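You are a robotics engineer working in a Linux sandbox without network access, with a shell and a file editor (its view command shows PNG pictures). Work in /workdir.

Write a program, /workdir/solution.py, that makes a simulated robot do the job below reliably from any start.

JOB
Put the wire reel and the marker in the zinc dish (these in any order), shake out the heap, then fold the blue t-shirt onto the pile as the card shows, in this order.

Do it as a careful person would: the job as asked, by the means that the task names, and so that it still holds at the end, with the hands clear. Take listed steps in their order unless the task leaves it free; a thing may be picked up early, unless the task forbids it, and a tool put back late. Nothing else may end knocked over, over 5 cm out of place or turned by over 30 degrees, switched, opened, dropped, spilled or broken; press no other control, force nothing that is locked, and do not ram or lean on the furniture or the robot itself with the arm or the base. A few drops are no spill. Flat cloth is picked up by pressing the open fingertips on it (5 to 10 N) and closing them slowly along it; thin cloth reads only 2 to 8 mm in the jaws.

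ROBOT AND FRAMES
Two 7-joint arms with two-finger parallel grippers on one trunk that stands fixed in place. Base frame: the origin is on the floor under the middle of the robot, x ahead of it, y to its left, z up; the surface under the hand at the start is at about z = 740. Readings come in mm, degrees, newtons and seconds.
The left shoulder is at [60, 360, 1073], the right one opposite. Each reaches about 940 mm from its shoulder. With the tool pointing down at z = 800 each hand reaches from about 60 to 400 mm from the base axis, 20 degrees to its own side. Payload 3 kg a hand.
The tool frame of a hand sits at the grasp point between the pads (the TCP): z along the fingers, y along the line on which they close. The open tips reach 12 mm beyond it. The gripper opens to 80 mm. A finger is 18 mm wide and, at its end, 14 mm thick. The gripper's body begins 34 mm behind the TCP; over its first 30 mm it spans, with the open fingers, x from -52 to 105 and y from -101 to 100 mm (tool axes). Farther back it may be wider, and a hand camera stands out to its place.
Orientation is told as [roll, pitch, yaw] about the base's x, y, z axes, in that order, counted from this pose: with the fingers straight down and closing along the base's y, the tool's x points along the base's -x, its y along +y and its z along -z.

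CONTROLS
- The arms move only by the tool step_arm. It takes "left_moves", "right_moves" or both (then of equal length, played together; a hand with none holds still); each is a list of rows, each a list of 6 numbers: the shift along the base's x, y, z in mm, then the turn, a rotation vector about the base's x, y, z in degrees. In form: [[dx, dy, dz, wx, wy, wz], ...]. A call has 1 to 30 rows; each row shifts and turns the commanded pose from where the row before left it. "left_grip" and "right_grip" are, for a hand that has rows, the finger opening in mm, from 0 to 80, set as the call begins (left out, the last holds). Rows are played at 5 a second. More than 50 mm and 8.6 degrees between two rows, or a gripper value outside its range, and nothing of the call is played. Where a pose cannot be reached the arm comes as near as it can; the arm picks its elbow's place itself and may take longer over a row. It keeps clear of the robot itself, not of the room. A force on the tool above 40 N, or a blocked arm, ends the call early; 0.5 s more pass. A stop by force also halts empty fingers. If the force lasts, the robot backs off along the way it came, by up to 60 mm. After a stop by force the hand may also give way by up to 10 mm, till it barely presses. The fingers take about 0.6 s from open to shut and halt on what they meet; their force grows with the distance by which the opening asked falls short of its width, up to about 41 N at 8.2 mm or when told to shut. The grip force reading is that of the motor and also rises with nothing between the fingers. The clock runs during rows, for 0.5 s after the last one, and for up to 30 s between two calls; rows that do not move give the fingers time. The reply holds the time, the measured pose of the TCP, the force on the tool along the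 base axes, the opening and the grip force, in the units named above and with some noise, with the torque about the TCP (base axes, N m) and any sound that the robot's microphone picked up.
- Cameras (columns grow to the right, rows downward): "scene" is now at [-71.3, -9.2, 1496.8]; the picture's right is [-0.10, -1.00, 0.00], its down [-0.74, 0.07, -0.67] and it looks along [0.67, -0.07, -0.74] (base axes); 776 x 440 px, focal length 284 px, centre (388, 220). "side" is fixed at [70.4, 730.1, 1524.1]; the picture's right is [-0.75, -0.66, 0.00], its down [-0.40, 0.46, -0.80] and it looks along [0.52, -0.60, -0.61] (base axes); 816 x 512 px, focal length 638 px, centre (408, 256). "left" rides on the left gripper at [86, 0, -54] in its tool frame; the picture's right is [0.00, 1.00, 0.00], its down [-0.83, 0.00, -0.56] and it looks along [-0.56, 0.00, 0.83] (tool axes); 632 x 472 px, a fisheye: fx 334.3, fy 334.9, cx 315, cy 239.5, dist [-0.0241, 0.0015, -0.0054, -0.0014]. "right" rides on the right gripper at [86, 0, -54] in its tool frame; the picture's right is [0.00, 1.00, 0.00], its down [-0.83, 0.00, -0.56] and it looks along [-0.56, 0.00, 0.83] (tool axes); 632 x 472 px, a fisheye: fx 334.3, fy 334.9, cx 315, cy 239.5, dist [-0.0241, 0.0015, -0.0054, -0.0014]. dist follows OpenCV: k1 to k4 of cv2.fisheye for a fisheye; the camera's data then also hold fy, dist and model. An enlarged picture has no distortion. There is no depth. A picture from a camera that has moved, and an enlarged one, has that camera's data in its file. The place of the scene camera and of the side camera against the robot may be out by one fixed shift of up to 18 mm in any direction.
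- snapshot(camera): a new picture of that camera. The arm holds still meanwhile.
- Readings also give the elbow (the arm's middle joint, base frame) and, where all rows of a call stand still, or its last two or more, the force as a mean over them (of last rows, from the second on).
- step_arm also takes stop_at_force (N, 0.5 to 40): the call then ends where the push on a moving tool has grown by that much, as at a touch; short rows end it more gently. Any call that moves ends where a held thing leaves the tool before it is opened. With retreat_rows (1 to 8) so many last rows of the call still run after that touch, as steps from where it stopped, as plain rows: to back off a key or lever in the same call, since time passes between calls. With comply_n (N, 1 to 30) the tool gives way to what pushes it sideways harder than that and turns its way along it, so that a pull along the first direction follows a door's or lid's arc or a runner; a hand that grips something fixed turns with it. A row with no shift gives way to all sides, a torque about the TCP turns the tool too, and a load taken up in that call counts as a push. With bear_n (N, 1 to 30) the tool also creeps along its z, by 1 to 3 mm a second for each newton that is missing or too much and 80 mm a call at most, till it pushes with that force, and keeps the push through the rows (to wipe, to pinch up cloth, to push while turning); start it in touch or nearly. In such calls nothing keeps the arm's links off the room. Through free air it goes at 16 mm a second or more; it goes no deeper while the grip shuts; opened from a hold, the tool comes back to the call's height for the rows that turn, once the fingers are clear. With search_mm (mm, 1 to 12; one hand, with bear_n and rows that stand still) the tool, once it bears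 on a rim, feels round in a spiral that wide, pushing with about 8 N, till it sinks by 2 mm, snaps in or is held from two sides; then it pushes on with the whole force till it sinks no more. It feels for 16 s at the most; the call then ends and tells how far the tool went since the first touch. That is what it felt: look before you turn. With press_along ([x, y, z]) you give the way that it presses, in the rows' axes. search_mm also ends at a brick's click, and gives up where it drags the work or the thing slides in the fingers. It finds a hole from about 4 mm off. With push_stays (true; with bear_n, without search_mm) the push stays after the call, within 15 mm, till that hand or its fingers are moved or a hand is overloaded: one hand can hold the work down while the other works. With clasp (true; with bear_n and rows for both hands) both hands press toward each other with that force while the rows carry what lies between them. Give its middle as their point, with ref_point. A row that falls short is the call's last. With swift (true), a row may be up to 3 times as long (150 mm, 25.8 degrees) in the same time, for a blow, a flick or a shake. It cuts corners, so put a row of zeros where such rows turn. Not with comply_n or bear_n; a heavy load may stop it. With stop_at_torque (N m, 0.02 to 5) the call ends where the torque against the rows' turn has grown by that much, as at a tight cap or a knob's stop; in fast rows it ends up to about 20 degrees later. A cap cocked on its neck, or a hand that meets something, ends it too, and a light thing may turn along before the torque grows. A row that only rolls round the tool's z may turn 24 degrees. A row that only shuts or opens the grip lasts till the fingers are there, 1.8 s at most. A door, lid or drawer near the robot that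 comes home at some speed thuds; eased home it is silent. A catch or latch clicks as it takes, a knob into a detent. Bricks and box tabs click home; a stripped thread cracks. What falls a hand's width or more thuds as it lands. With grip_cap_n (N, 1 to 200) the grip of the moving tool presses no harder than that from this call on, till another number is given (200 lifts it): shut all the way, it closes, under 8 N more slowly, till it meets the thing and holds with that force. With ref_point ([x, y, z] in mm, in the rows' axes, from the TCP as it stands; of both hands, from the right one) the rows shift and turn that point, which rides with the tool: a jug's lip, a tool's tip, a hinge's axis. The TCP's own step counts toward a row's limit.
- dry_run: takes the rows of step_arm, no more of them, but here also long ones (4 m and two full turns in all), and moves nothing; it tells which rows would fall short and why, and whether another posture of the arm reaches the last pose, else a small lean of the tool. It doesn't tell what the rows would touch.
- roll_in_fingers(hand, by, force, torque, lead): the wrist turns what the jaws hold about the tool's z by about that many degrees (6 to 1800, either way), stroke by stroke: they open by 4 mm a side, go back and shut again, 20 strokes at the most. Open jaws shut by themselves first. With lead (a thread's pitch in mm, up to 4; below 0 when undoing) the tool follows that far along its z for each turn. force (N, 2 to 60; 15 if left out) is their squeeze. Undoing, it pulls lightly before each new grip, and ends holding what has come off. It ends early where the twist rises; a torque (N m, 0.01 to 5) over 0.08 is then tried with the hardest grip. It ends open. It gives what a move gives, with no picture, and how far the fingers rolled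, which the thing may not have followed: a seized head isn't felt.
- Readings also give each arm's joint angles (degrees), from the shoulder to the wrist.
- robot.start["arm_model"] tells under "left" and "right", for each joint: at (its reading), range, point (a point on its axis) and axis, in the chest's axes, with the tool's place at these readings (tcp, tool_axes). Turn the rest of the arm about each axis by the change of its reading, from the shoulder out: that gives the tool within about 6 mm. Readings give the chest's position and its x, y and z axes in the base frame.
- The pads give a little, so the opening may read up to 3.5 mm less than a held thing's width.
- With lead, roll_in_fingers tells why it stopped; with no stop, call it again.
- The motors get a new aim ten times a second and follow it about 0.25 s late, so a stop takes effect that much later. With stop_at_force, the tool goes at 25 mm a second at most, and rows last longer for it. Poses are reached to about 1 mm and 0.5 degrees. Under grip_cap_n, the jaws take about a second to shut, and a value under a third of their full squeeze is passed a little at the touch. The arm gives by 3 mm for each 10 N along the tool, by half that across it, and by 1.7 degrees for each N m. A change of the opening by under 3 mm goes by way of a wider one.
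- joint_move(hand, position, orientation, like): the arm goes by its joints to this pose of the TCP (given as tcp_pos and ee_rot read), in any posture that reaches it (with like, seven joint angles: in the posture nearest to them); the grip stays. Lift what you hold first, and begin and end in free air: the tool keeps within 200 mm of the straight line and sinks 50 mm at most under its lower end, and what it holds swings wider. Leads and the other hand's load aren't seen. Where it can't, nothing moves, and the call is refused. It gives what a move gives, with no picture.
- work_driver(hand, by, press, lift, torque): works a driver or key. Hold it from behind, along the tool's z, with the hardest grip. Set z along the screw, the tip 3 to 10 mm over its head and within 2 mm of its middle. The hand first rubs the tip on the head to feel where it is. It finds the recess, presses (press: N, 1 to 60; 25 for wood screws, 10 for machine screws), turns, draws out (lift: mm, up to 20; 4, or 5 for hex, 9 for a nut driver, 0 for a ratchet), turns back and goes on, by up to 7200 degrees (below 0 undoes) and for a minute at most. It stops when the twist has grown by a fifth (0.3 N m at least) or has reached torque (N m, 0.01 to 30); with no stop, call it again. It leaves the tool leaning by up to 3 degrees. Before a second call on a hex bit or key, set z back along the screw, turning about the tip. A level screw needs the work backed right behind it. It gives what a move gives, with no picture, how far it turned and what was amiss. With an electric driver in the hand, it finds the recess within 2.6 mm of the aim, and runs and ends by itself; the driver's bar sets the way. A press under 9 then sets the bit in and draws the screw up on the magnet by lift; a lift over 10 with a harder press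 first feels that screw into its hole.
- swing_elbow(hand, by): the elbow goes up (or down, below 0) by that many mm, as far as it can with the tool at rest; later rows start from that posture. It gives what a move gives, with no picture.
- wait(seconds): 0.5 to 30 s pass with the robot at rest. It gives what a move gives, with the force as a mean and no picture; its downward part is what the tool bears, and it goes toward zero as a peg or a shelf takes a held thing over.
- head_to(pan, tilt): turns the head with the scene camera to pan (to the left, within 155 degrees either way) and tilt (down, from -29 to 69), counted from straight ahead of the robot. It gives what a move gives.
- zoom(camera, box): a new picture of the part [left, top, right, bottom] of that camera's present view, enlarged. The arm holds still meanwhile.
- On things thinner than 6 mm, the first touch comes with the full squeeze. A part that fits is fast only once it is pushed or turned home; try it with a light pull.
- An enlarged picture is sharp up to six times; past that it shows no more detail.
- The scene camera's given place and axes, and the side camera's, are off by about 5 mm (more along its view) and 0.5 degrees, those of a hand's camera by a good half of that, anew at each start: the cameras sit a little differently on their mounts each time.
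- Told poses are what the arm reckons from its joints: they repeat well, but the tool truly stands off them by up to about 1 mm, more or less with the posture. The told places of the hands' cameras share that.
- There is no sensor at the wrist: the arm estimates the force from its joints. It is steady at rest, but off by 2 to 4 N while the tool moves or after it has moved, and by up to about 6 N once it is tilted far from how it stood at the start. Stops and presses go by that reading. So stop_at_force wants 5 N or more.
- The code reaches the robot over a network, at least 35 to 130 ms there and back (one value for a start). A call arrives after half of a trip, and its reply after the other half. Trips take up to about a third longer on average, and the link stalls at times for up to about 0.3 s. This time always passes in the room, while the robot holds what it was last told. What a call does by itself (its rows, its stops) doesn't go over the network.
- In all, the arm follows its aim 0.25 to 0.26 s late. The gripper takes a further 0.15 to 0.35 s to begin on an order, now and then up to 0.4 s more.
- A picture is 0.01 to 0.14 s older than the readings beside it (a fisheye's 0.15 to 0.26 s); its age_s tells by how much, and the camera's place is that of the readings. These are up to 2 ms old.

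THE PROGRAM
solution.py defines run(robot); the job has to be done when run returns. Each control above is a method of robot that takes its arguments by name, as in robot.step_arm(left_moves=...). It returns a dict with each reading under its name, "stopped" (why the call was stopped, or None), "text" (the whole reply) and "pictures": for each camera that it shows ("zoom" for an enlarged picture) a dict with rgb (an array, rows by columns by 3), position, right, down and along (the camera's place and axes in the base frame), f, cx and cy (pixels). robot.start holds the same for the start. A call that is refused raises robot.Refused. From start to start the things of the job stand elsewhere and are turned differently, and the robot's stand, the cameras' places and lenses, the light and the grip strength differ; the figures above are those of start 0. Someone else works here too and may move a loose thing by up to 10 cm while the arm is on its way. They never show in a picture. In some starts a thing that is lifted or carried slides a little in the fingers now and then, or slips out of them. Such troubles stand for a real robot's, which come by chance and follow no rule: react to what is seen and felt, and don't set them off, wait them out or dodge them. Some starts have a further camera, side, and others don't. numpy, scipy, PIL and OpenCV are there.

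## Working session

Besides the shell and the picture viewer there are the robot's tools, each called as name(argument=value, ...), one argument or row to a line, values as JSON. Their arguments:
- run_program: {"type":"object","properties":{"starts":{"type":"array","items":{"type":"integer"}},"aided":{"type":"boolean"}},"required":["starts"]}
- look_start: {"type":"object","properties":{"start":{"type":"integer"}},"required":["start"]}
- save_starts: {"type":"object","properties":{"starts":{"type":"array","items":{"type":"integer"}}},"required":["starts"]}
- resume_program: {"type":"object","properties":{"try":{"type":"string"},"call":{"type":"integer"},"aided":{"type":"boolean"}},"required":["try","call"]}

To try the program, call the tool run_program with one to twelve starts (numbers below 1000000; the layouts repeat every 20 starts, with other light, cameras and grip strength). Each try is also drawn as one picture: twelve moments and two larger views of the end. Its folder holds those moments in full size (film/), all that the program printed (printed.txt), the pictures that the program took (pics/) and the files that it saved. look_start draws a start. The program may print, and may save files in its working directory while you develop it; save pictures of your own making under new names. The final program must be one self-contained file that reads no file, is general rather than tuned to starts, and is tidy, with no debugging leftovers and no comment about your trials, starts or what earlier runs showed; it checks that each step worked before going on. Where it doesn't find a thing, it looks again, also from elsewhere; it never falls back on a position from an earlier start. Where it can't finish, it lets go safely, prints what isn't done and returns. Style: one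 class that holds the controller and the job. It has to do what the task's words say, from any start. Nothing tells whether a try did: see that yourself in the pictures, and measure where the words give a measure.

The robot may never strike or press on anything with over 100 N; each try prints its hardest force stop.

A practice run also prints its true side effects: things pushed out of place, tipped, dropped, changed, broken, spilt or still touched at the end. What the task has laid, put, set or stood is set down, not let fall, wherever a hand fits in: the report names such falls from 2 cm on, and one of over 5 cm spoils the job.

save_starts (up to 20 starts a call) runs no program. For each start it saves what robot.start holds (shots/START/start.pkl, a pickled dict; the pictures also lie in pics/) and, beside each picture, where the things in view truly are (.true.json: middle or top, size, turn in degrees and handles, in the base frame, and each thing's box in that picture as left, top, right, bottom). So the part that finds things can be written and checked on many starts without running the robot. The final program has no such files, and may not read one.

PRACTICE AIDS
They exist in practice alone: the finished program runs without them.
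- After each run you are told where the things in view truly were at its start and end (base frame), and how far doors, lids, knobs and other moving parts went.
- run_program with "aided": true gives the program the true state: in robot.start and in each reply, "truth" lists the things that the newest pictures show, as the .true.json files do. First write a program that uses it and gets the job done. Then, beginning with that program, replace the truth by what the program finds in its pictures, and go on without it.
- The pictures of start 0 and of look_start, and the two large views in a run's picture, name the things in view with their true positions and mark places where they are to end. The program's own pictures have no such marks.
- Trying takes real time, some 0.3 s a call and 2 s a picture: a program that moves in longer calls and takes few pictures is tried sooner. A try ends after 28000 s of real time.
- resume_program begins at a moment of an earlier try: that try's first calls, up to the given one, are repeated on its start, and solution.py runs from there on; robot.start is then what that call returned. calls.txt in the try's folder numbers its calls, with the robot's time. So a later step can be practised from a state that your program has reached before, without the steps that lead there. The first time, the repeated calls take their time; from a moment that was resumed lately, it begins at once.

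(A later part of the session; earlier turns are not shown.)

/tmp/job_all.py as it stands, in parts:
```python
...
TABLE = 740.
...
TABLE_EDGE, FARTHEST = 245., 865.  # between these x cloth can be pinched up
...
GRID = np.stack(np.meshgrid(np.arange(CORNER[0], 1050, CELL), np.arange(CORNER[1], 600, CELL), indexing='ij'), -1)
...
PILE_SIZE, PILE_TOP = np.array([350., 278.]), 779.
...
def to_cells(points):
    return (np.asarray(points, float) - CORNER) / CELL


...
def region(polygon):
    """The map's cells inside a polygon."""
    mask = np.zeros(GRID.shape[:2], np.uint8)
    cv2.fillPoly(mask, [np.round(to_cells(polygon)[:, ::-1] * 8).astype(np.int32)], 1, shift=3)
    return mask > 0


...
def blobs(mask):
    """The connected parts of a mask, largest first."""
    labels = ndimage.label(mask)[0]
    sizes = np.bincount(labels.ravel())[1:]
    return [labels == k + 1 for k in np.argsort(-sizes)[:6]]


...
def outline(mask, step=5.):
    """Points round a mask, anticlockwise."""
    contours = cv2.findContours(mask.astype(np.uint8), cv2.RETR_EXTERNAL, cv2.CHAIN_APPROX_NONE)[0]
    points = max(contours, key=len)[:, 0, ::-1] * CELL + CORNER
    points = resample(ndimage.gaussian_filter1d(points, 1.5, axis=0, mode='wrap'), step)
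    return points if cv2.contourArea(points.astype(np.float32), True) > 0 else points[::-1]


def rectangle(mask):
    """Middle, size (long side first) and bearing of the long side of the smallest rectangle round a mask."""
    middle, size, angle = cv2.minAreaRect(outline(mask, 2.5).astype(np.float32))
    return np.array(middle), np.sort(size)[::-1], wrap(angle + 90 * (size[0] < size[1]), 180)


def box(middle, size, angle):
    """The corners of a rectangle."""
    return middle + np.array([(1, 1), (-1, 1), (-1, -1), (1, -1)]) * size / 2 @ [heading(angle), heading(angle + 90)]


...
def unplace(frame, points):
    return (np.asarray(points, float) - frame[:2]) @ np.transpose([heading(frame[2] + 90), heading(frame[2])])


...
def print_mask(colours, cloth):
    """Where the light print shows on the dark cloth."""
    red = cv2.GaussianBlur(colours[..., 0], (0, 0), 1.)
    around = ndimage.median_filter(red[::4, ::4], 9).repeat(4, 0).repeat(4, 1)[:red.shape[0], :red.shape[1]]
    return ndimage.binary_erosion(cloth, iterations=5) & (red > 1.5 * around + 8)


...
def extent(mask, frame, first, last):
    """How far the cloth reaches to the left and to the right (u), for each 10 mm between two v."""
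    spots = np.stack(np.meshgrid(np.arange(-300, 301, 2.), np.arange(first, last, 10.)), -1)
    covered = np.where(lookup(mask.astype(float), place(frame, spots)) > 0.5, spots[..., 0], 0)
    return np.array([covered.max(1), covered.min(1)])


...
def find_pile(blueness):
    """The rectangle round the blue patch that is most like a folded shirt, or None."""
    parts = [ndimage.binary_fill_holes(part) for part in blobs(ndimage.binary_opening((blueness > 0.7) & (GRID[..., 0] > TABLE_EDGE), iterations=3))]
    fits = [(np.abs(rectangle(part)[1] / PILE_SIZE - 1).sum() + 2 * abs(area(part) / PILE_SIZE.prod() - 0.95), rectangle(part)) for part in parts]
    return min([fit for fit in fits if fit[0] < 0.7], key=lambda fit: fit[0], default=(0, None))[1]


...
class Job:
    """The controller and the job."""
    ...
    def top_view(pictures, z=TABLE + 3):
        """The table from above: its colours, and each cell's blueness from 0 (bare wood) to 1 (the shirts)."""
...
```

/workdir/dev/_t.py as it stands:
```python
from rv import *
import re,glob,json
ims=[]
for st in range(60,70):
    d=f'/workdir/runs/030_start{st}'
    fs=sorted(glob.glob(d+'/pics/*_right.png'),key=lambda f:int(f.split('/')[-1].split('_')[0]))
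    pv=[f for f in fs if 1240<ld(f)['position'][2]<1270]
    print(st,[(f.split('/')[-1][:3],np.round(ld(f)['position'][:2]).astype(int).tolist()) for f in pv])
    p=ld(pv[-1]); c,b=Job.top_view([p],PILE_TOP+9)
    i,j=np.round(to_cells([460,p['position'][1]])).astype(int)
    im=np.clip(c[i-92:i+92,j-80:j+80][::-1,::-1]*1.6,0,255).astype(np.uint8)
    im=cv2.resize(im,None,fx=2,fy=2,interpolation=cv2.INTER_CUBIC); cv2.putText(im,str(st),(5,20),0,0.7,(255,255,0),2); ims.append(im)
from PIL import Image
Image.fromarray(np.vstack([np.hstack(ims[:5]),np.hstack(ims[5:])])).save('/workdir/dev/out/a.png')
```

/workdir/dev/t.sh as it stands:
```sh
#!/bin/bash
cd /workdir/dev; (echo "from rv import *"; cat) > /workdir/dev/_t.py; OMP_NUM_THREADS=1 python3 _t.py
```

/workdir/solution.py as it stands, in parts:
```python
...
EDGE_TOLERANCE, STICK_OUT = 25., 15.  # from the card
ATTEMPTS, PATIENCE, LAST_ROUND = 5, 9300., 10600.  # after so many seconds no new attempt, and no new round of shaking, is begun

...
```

View /workdir/dev/out/a.png

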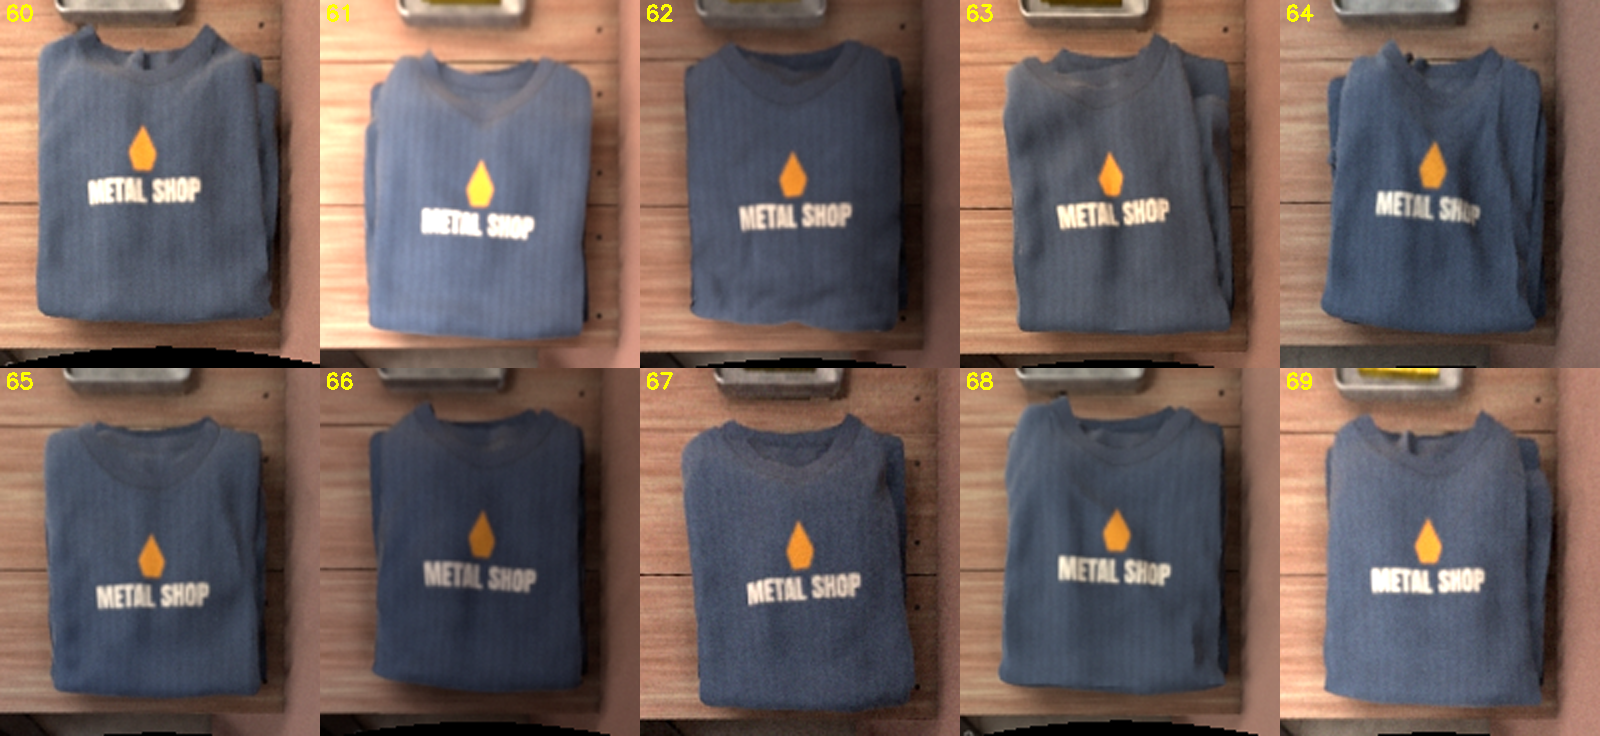

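```bash
cd /workdir/dev; ./t.sh <<'E'
import re,glob,json
from PIL import Image
rows=[]
for st in range(60,70):
    d=f'/workdir/runs/030_start{st}'
    fs=sorted(glob.glob(d+'/pics/*_right.png'),key=lambda f:int(f.split('/')[-1].split('_')[0]))
    pv=[f for f in fs if 1240<ld(f)['position'][2]<1270]
    bare,laid=pv[-4],pv[-3]
    cb,bb=Job.top_view([ld(bare)],PILE_TOP-3); mid,size,ang=find_pile(bb*(GRID[...,1]<-165))
    c,b=Job.top_view([ld(laid)],PILE_TOP+9); fr=np.r_[mid,ang]
    m=ndimage.binary_fill_holes(blobs(ndimage.binary_opening((b>0.7)&region(box(mid,size+160,ang)),iterations=2))[0])
    o=unplace(fr,outline(m)); pr=unplace(fr,GRID[print_mask(c,m)]); sides=np.abs(extent(m,fr,-140,150))
    # the packet on the table
    n=int(bare.split('/')[-1][:3]); nx=[f for f in fs if int(f.split('/')[-1][:3])>n][0]; k=int(nx.split('/')[-1][:3])
    cp,bp=Job.top_view([ld(f'{d}/pics/{k-1:03d}_left.png'),ld(nx)],TABLE+10)
    pm=ndimage.binary_fill_holes(blobs(ndimage.binary_opening((bp>0.7)&(GRID[...,0]>TABLE_EDGE)&(GRID[...,1]>mid[1]+size[1]/2+12),iterations=2))[0])
    w=[np.ptp(GRID[...,1][pm&(np.abs(GRID[...,0]-x)<3)]) for x in (280,330,380,430,470)]
    print(st,'pile',size.round(),'| over: left',round(o[:,0].max()-size[1]/2),'right',round(-o[:,0].min()-size[1]/2),'far',round(o[:,1].max()-size[0]/2),'near',round(-o[:,1].min()-size[0]/2),'| size+',(rectangle(m)[1]-size).round(),'stick',(sides.max(1)-np.percentile(sides,60,axis=1)).round(),'print u',np.median(pr[:,0]).round(),'packet w',np.round(w))
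    if st in(60,63,64,69):
        def crop(c,x,y,poly=None):
            i,j=np.round(to_cells([x,y])).astype(int); i=max(i,92)
            im=np.clip(c*1.7,0,255).astype(np.uint8); im=cv2.resize(im[i-92:i+92,j-80:j+80],None,fx=2.4,fy=2.4,interpolation=cv2.INTER_CUBIC)
            if poly is not None: cv2.polylines(im,[np.round((to_cells(poly)-[i-92,j-80]+0.5)[:,::-1]*2.4).astype(np.int32)],True,(0,255,0),1)
            im=np.ascontiguousarray(im[::-1,::-1]); cv2.putText(im,str(st),(5,20),0,0.7,(255,255,0),2); return im
        rows.append(np.vstack([crop(cp,380,GRID[pm][:,1].mean()),crop(c,*mid,box(mid,size,ang))]))
Image.fromarray(np.hstack(rows)).save('/workdir/dev/out/a.png')
E
```

```text
60 pile [343. 271.] | over: left 15 right 15 far 15 near 11 | size+ [22. 21.] stick [8. 6.] print u 19.0 packet w [295. 272. 275. 272. 272.]
61 pile [336. 267.] | over: left 4 right 8 far 4 near 13 | size+ [11.  9.] stick [0. 6.] print u 2.0 packet w [252. 278. 272. 258. 258.]
62 pile [344. 274.] | over: left -5 right -2 far -4 near 17 | size+ [12. -8.] stick [2. 2.] print u 4.0 packet w [270. 270. 248. 248. 248.]
63 pile [342. 272.] | over: left 0 right -1 far 5 near 18 | size+ [23. -2.] stick [0. 2.] print u 17.0 packet w [272. 268. 255. 255. 252.]
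64 pile [337. 268.] | over: left 10 right 3 far 7 near 12 | size+ [13.  7.] stick [14.  6.] print u 9.0 packet w [265. 275. 270. 255. 258.]
65 pile [337. 266.] | over: left 3 right -1 far -7 near 11 | size+ [4. 2.] stick [2. 4.] print u 11.0 packet w [262. 258. 258. 252. 250.]
66 pile [339. 270.] | over: left -2 right -4 far 1 near 14 | size+ [13. -8.] stick [2. 2.] print u 1.0 packet w [260. 265. 262. 268. 265.]
67 pile [340. 269.] | over: left 5 right -1 far 0 near 24 | size+ [25.  4.] stick [4. 2.] print u 3.0 packet w [250. 258. 248. 248. 248.]
68 pile [341. 272.] | over: left 11 right -2 far 10 near 15 | size+ [19.  6.] stick [4. 2.] print u 5.0 packet w [268. 265. 268. 262. 260.]
69 pile [336. 267.] | over: left 5 right 10 far 5 near 17 | size+ [22.  9.] stick [6. 8.] print u 11.0 packet w [270. 278. 262. 265. 215.]
```

View /workdir/dev/out/a.png

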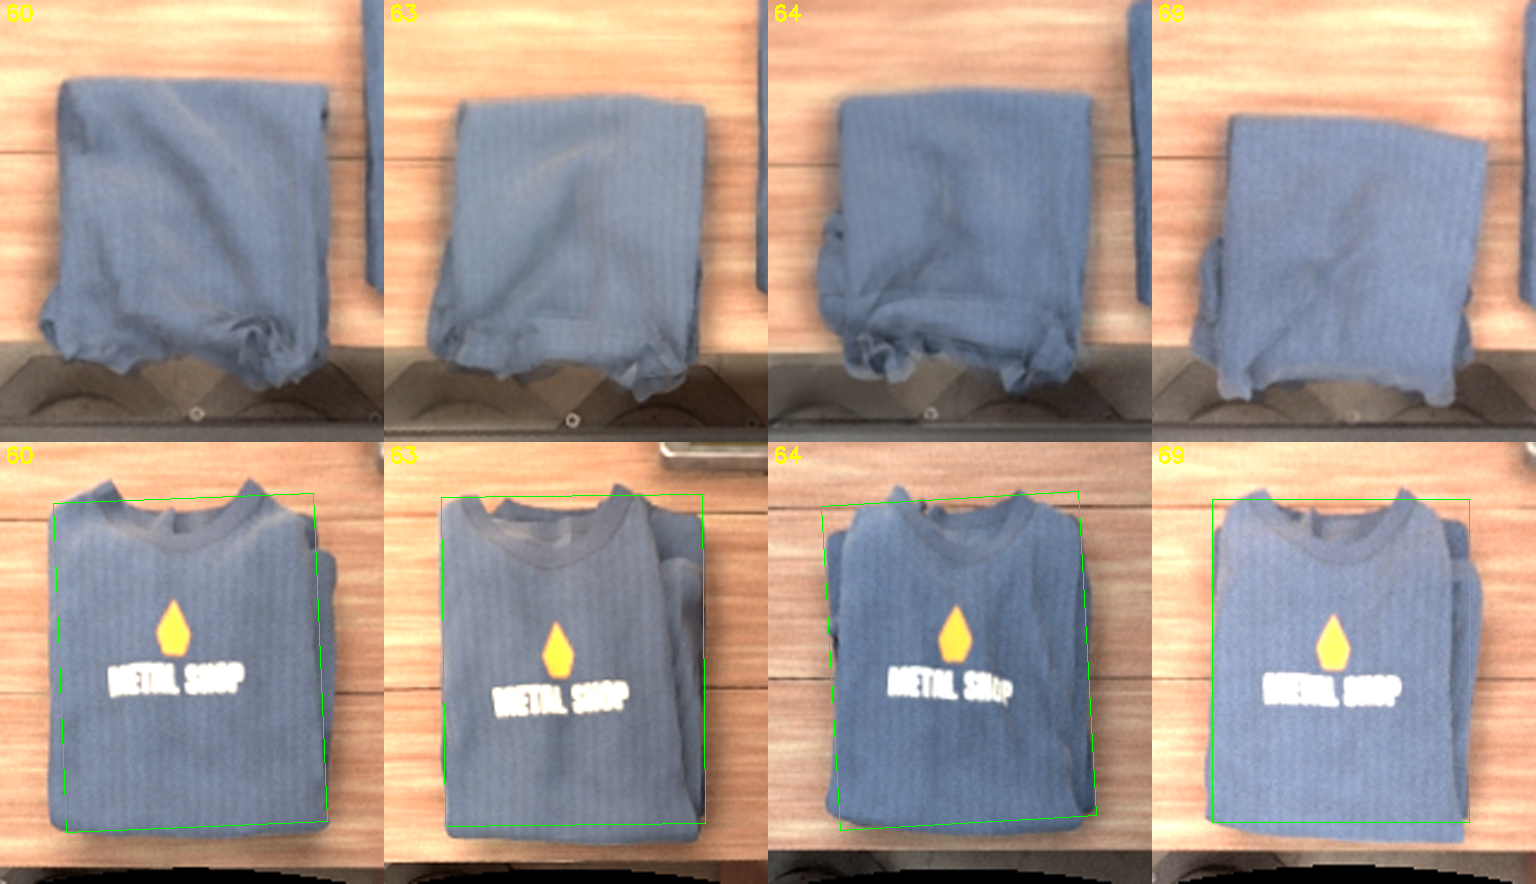

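```bash
cd /workdir/runs; python3 - <<'E'
from PIL import Image,ImageDraw
W=Image.new('RGB',(5*380,2*400))
for k,s in enumerate(range(60,70)):
    im=Image.open(f'030_start{s}/film.png').crop((680,600,1060,1000)); ImageDraw.Draw(im).text((4,4),str(s),fill='yellow'); W.paste(im,(k%5*380,k//5*400))
W.save('/workdir/dev/out/a.png')
E
cat 030_start6[069]/printed.txt; tail -2 030_start60/calls.txt
```

```text
At 362 s: the shirt hangs over an edge of the pile.
Done.
At 308 s: the shirt is folded too large.
At 452 s: the shirt slipped out of the fingers.
Done.
At 120 s: the lowest point of the shirt could not be grasped.
At 250 s: the lowest point of the shirt could not be grasped.
Done.
545 928.7 s snapshot
546 930.7 s step_arm
```

View /workdir/dev/out/a.png

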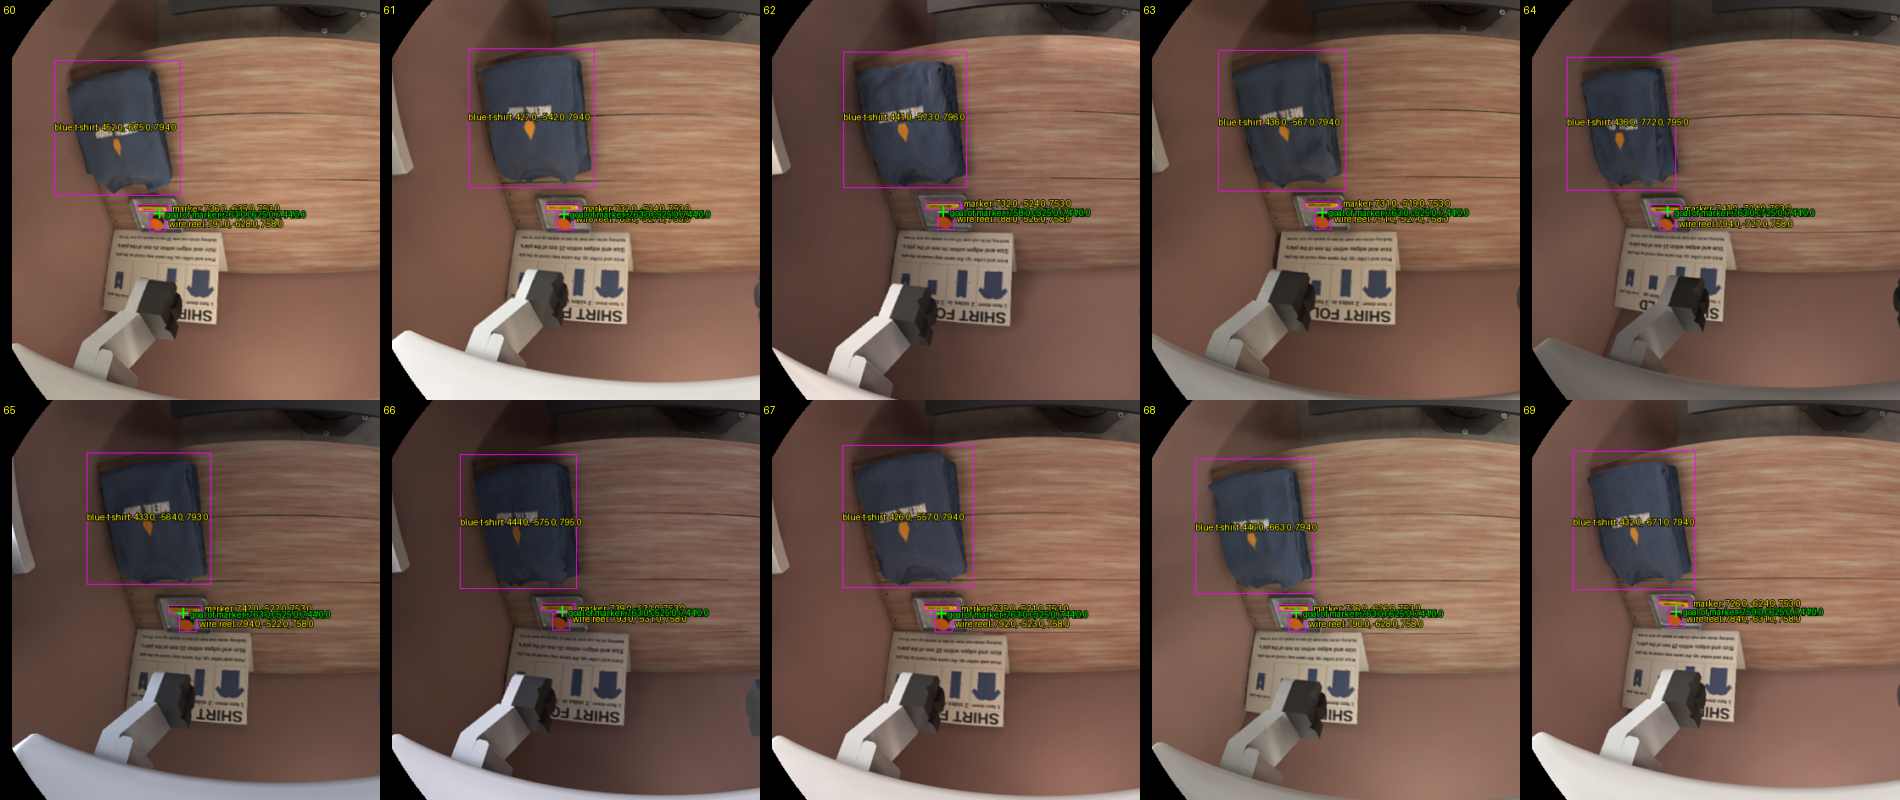

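View /workdir/runs/030_start66/film.png

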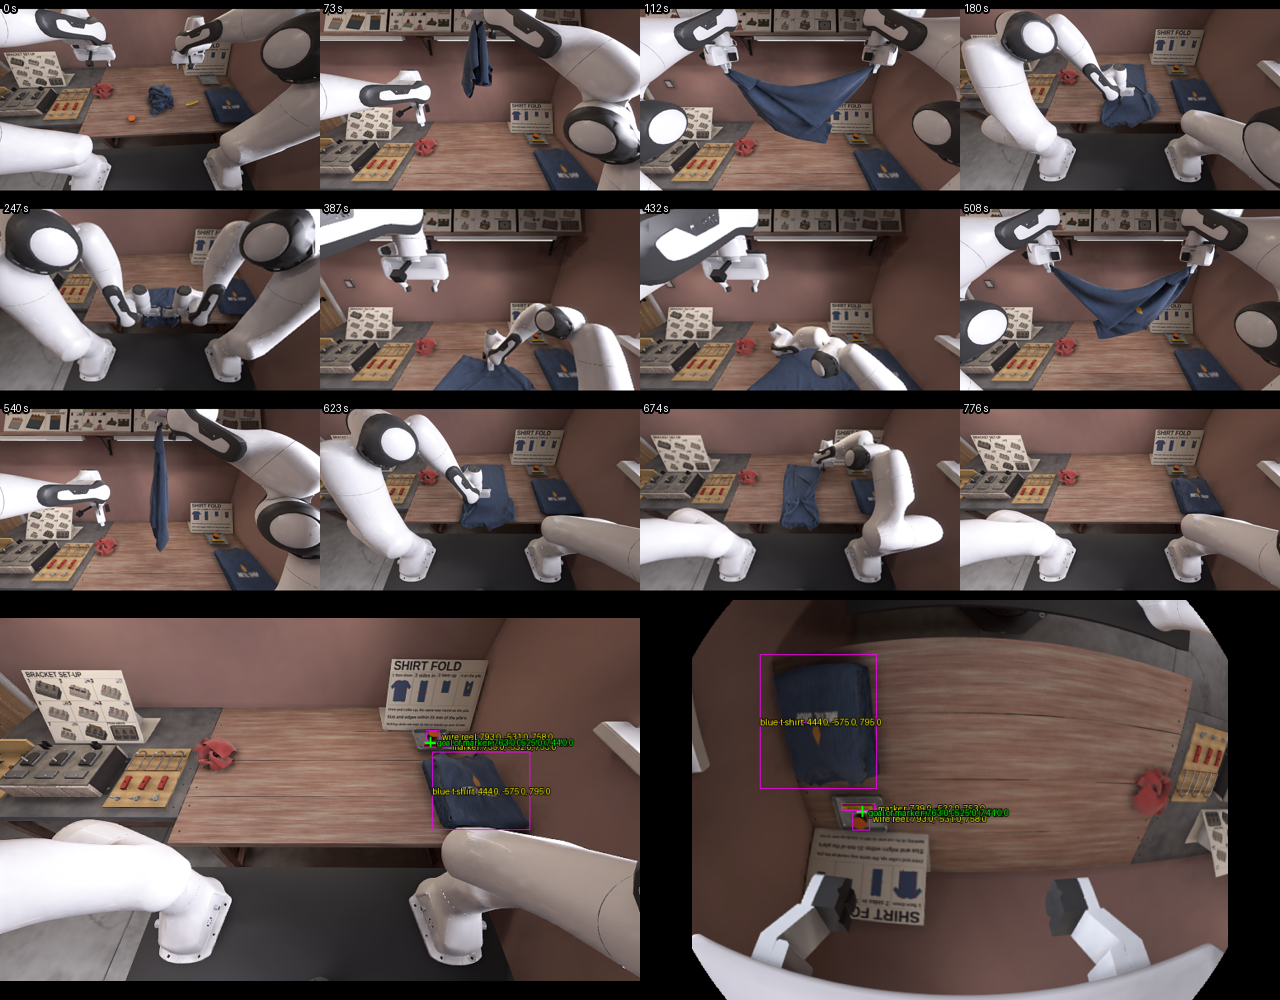

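```bash
cd /workdir; sed -i 's/= 5, 9300., 10600. /= 5, 19000., 23000. /' solution.py; diff dev/final_030.py solution.py; python3 -c "import ast;t=ast.parse(open('solution.py').read());print([n.name for n in t.body if isinstance(n,ast.ClassDef)])"; grep -n "print(\|open(\|^import\|^from" solution.py; cd dev/sim; OMP_NUM_THREADS=1 timeout 200 python3 run1.py 0 2>&1 | head -1
```

```text
45c45
< ATTEMPTS, PATIENCE, LAST_ROUND = 5, 9300., 10600.  # after so many seconds no new attempt, and no new round of shaking, is begun
---
> ATTEMPTS, PATIENCE, LAST_ROUND = 5, 19000., 23000.  # after so many seconds no new attempt, and no new round of shaking, is begun
['Failed', 'Unseen', 'Job']
8:import time
10:import cv2
11:import numpy as np
12:from scipy import ndimage, optimize
13:from scipy.spatial.transform import Rotation
947:        print(f'At {self.now["time_s"]:.0f} s: {trouble}.')
1187:            print('Done.')
1190:            print(f'Not done: {"; ".join(to_do)}.')
Done.
```

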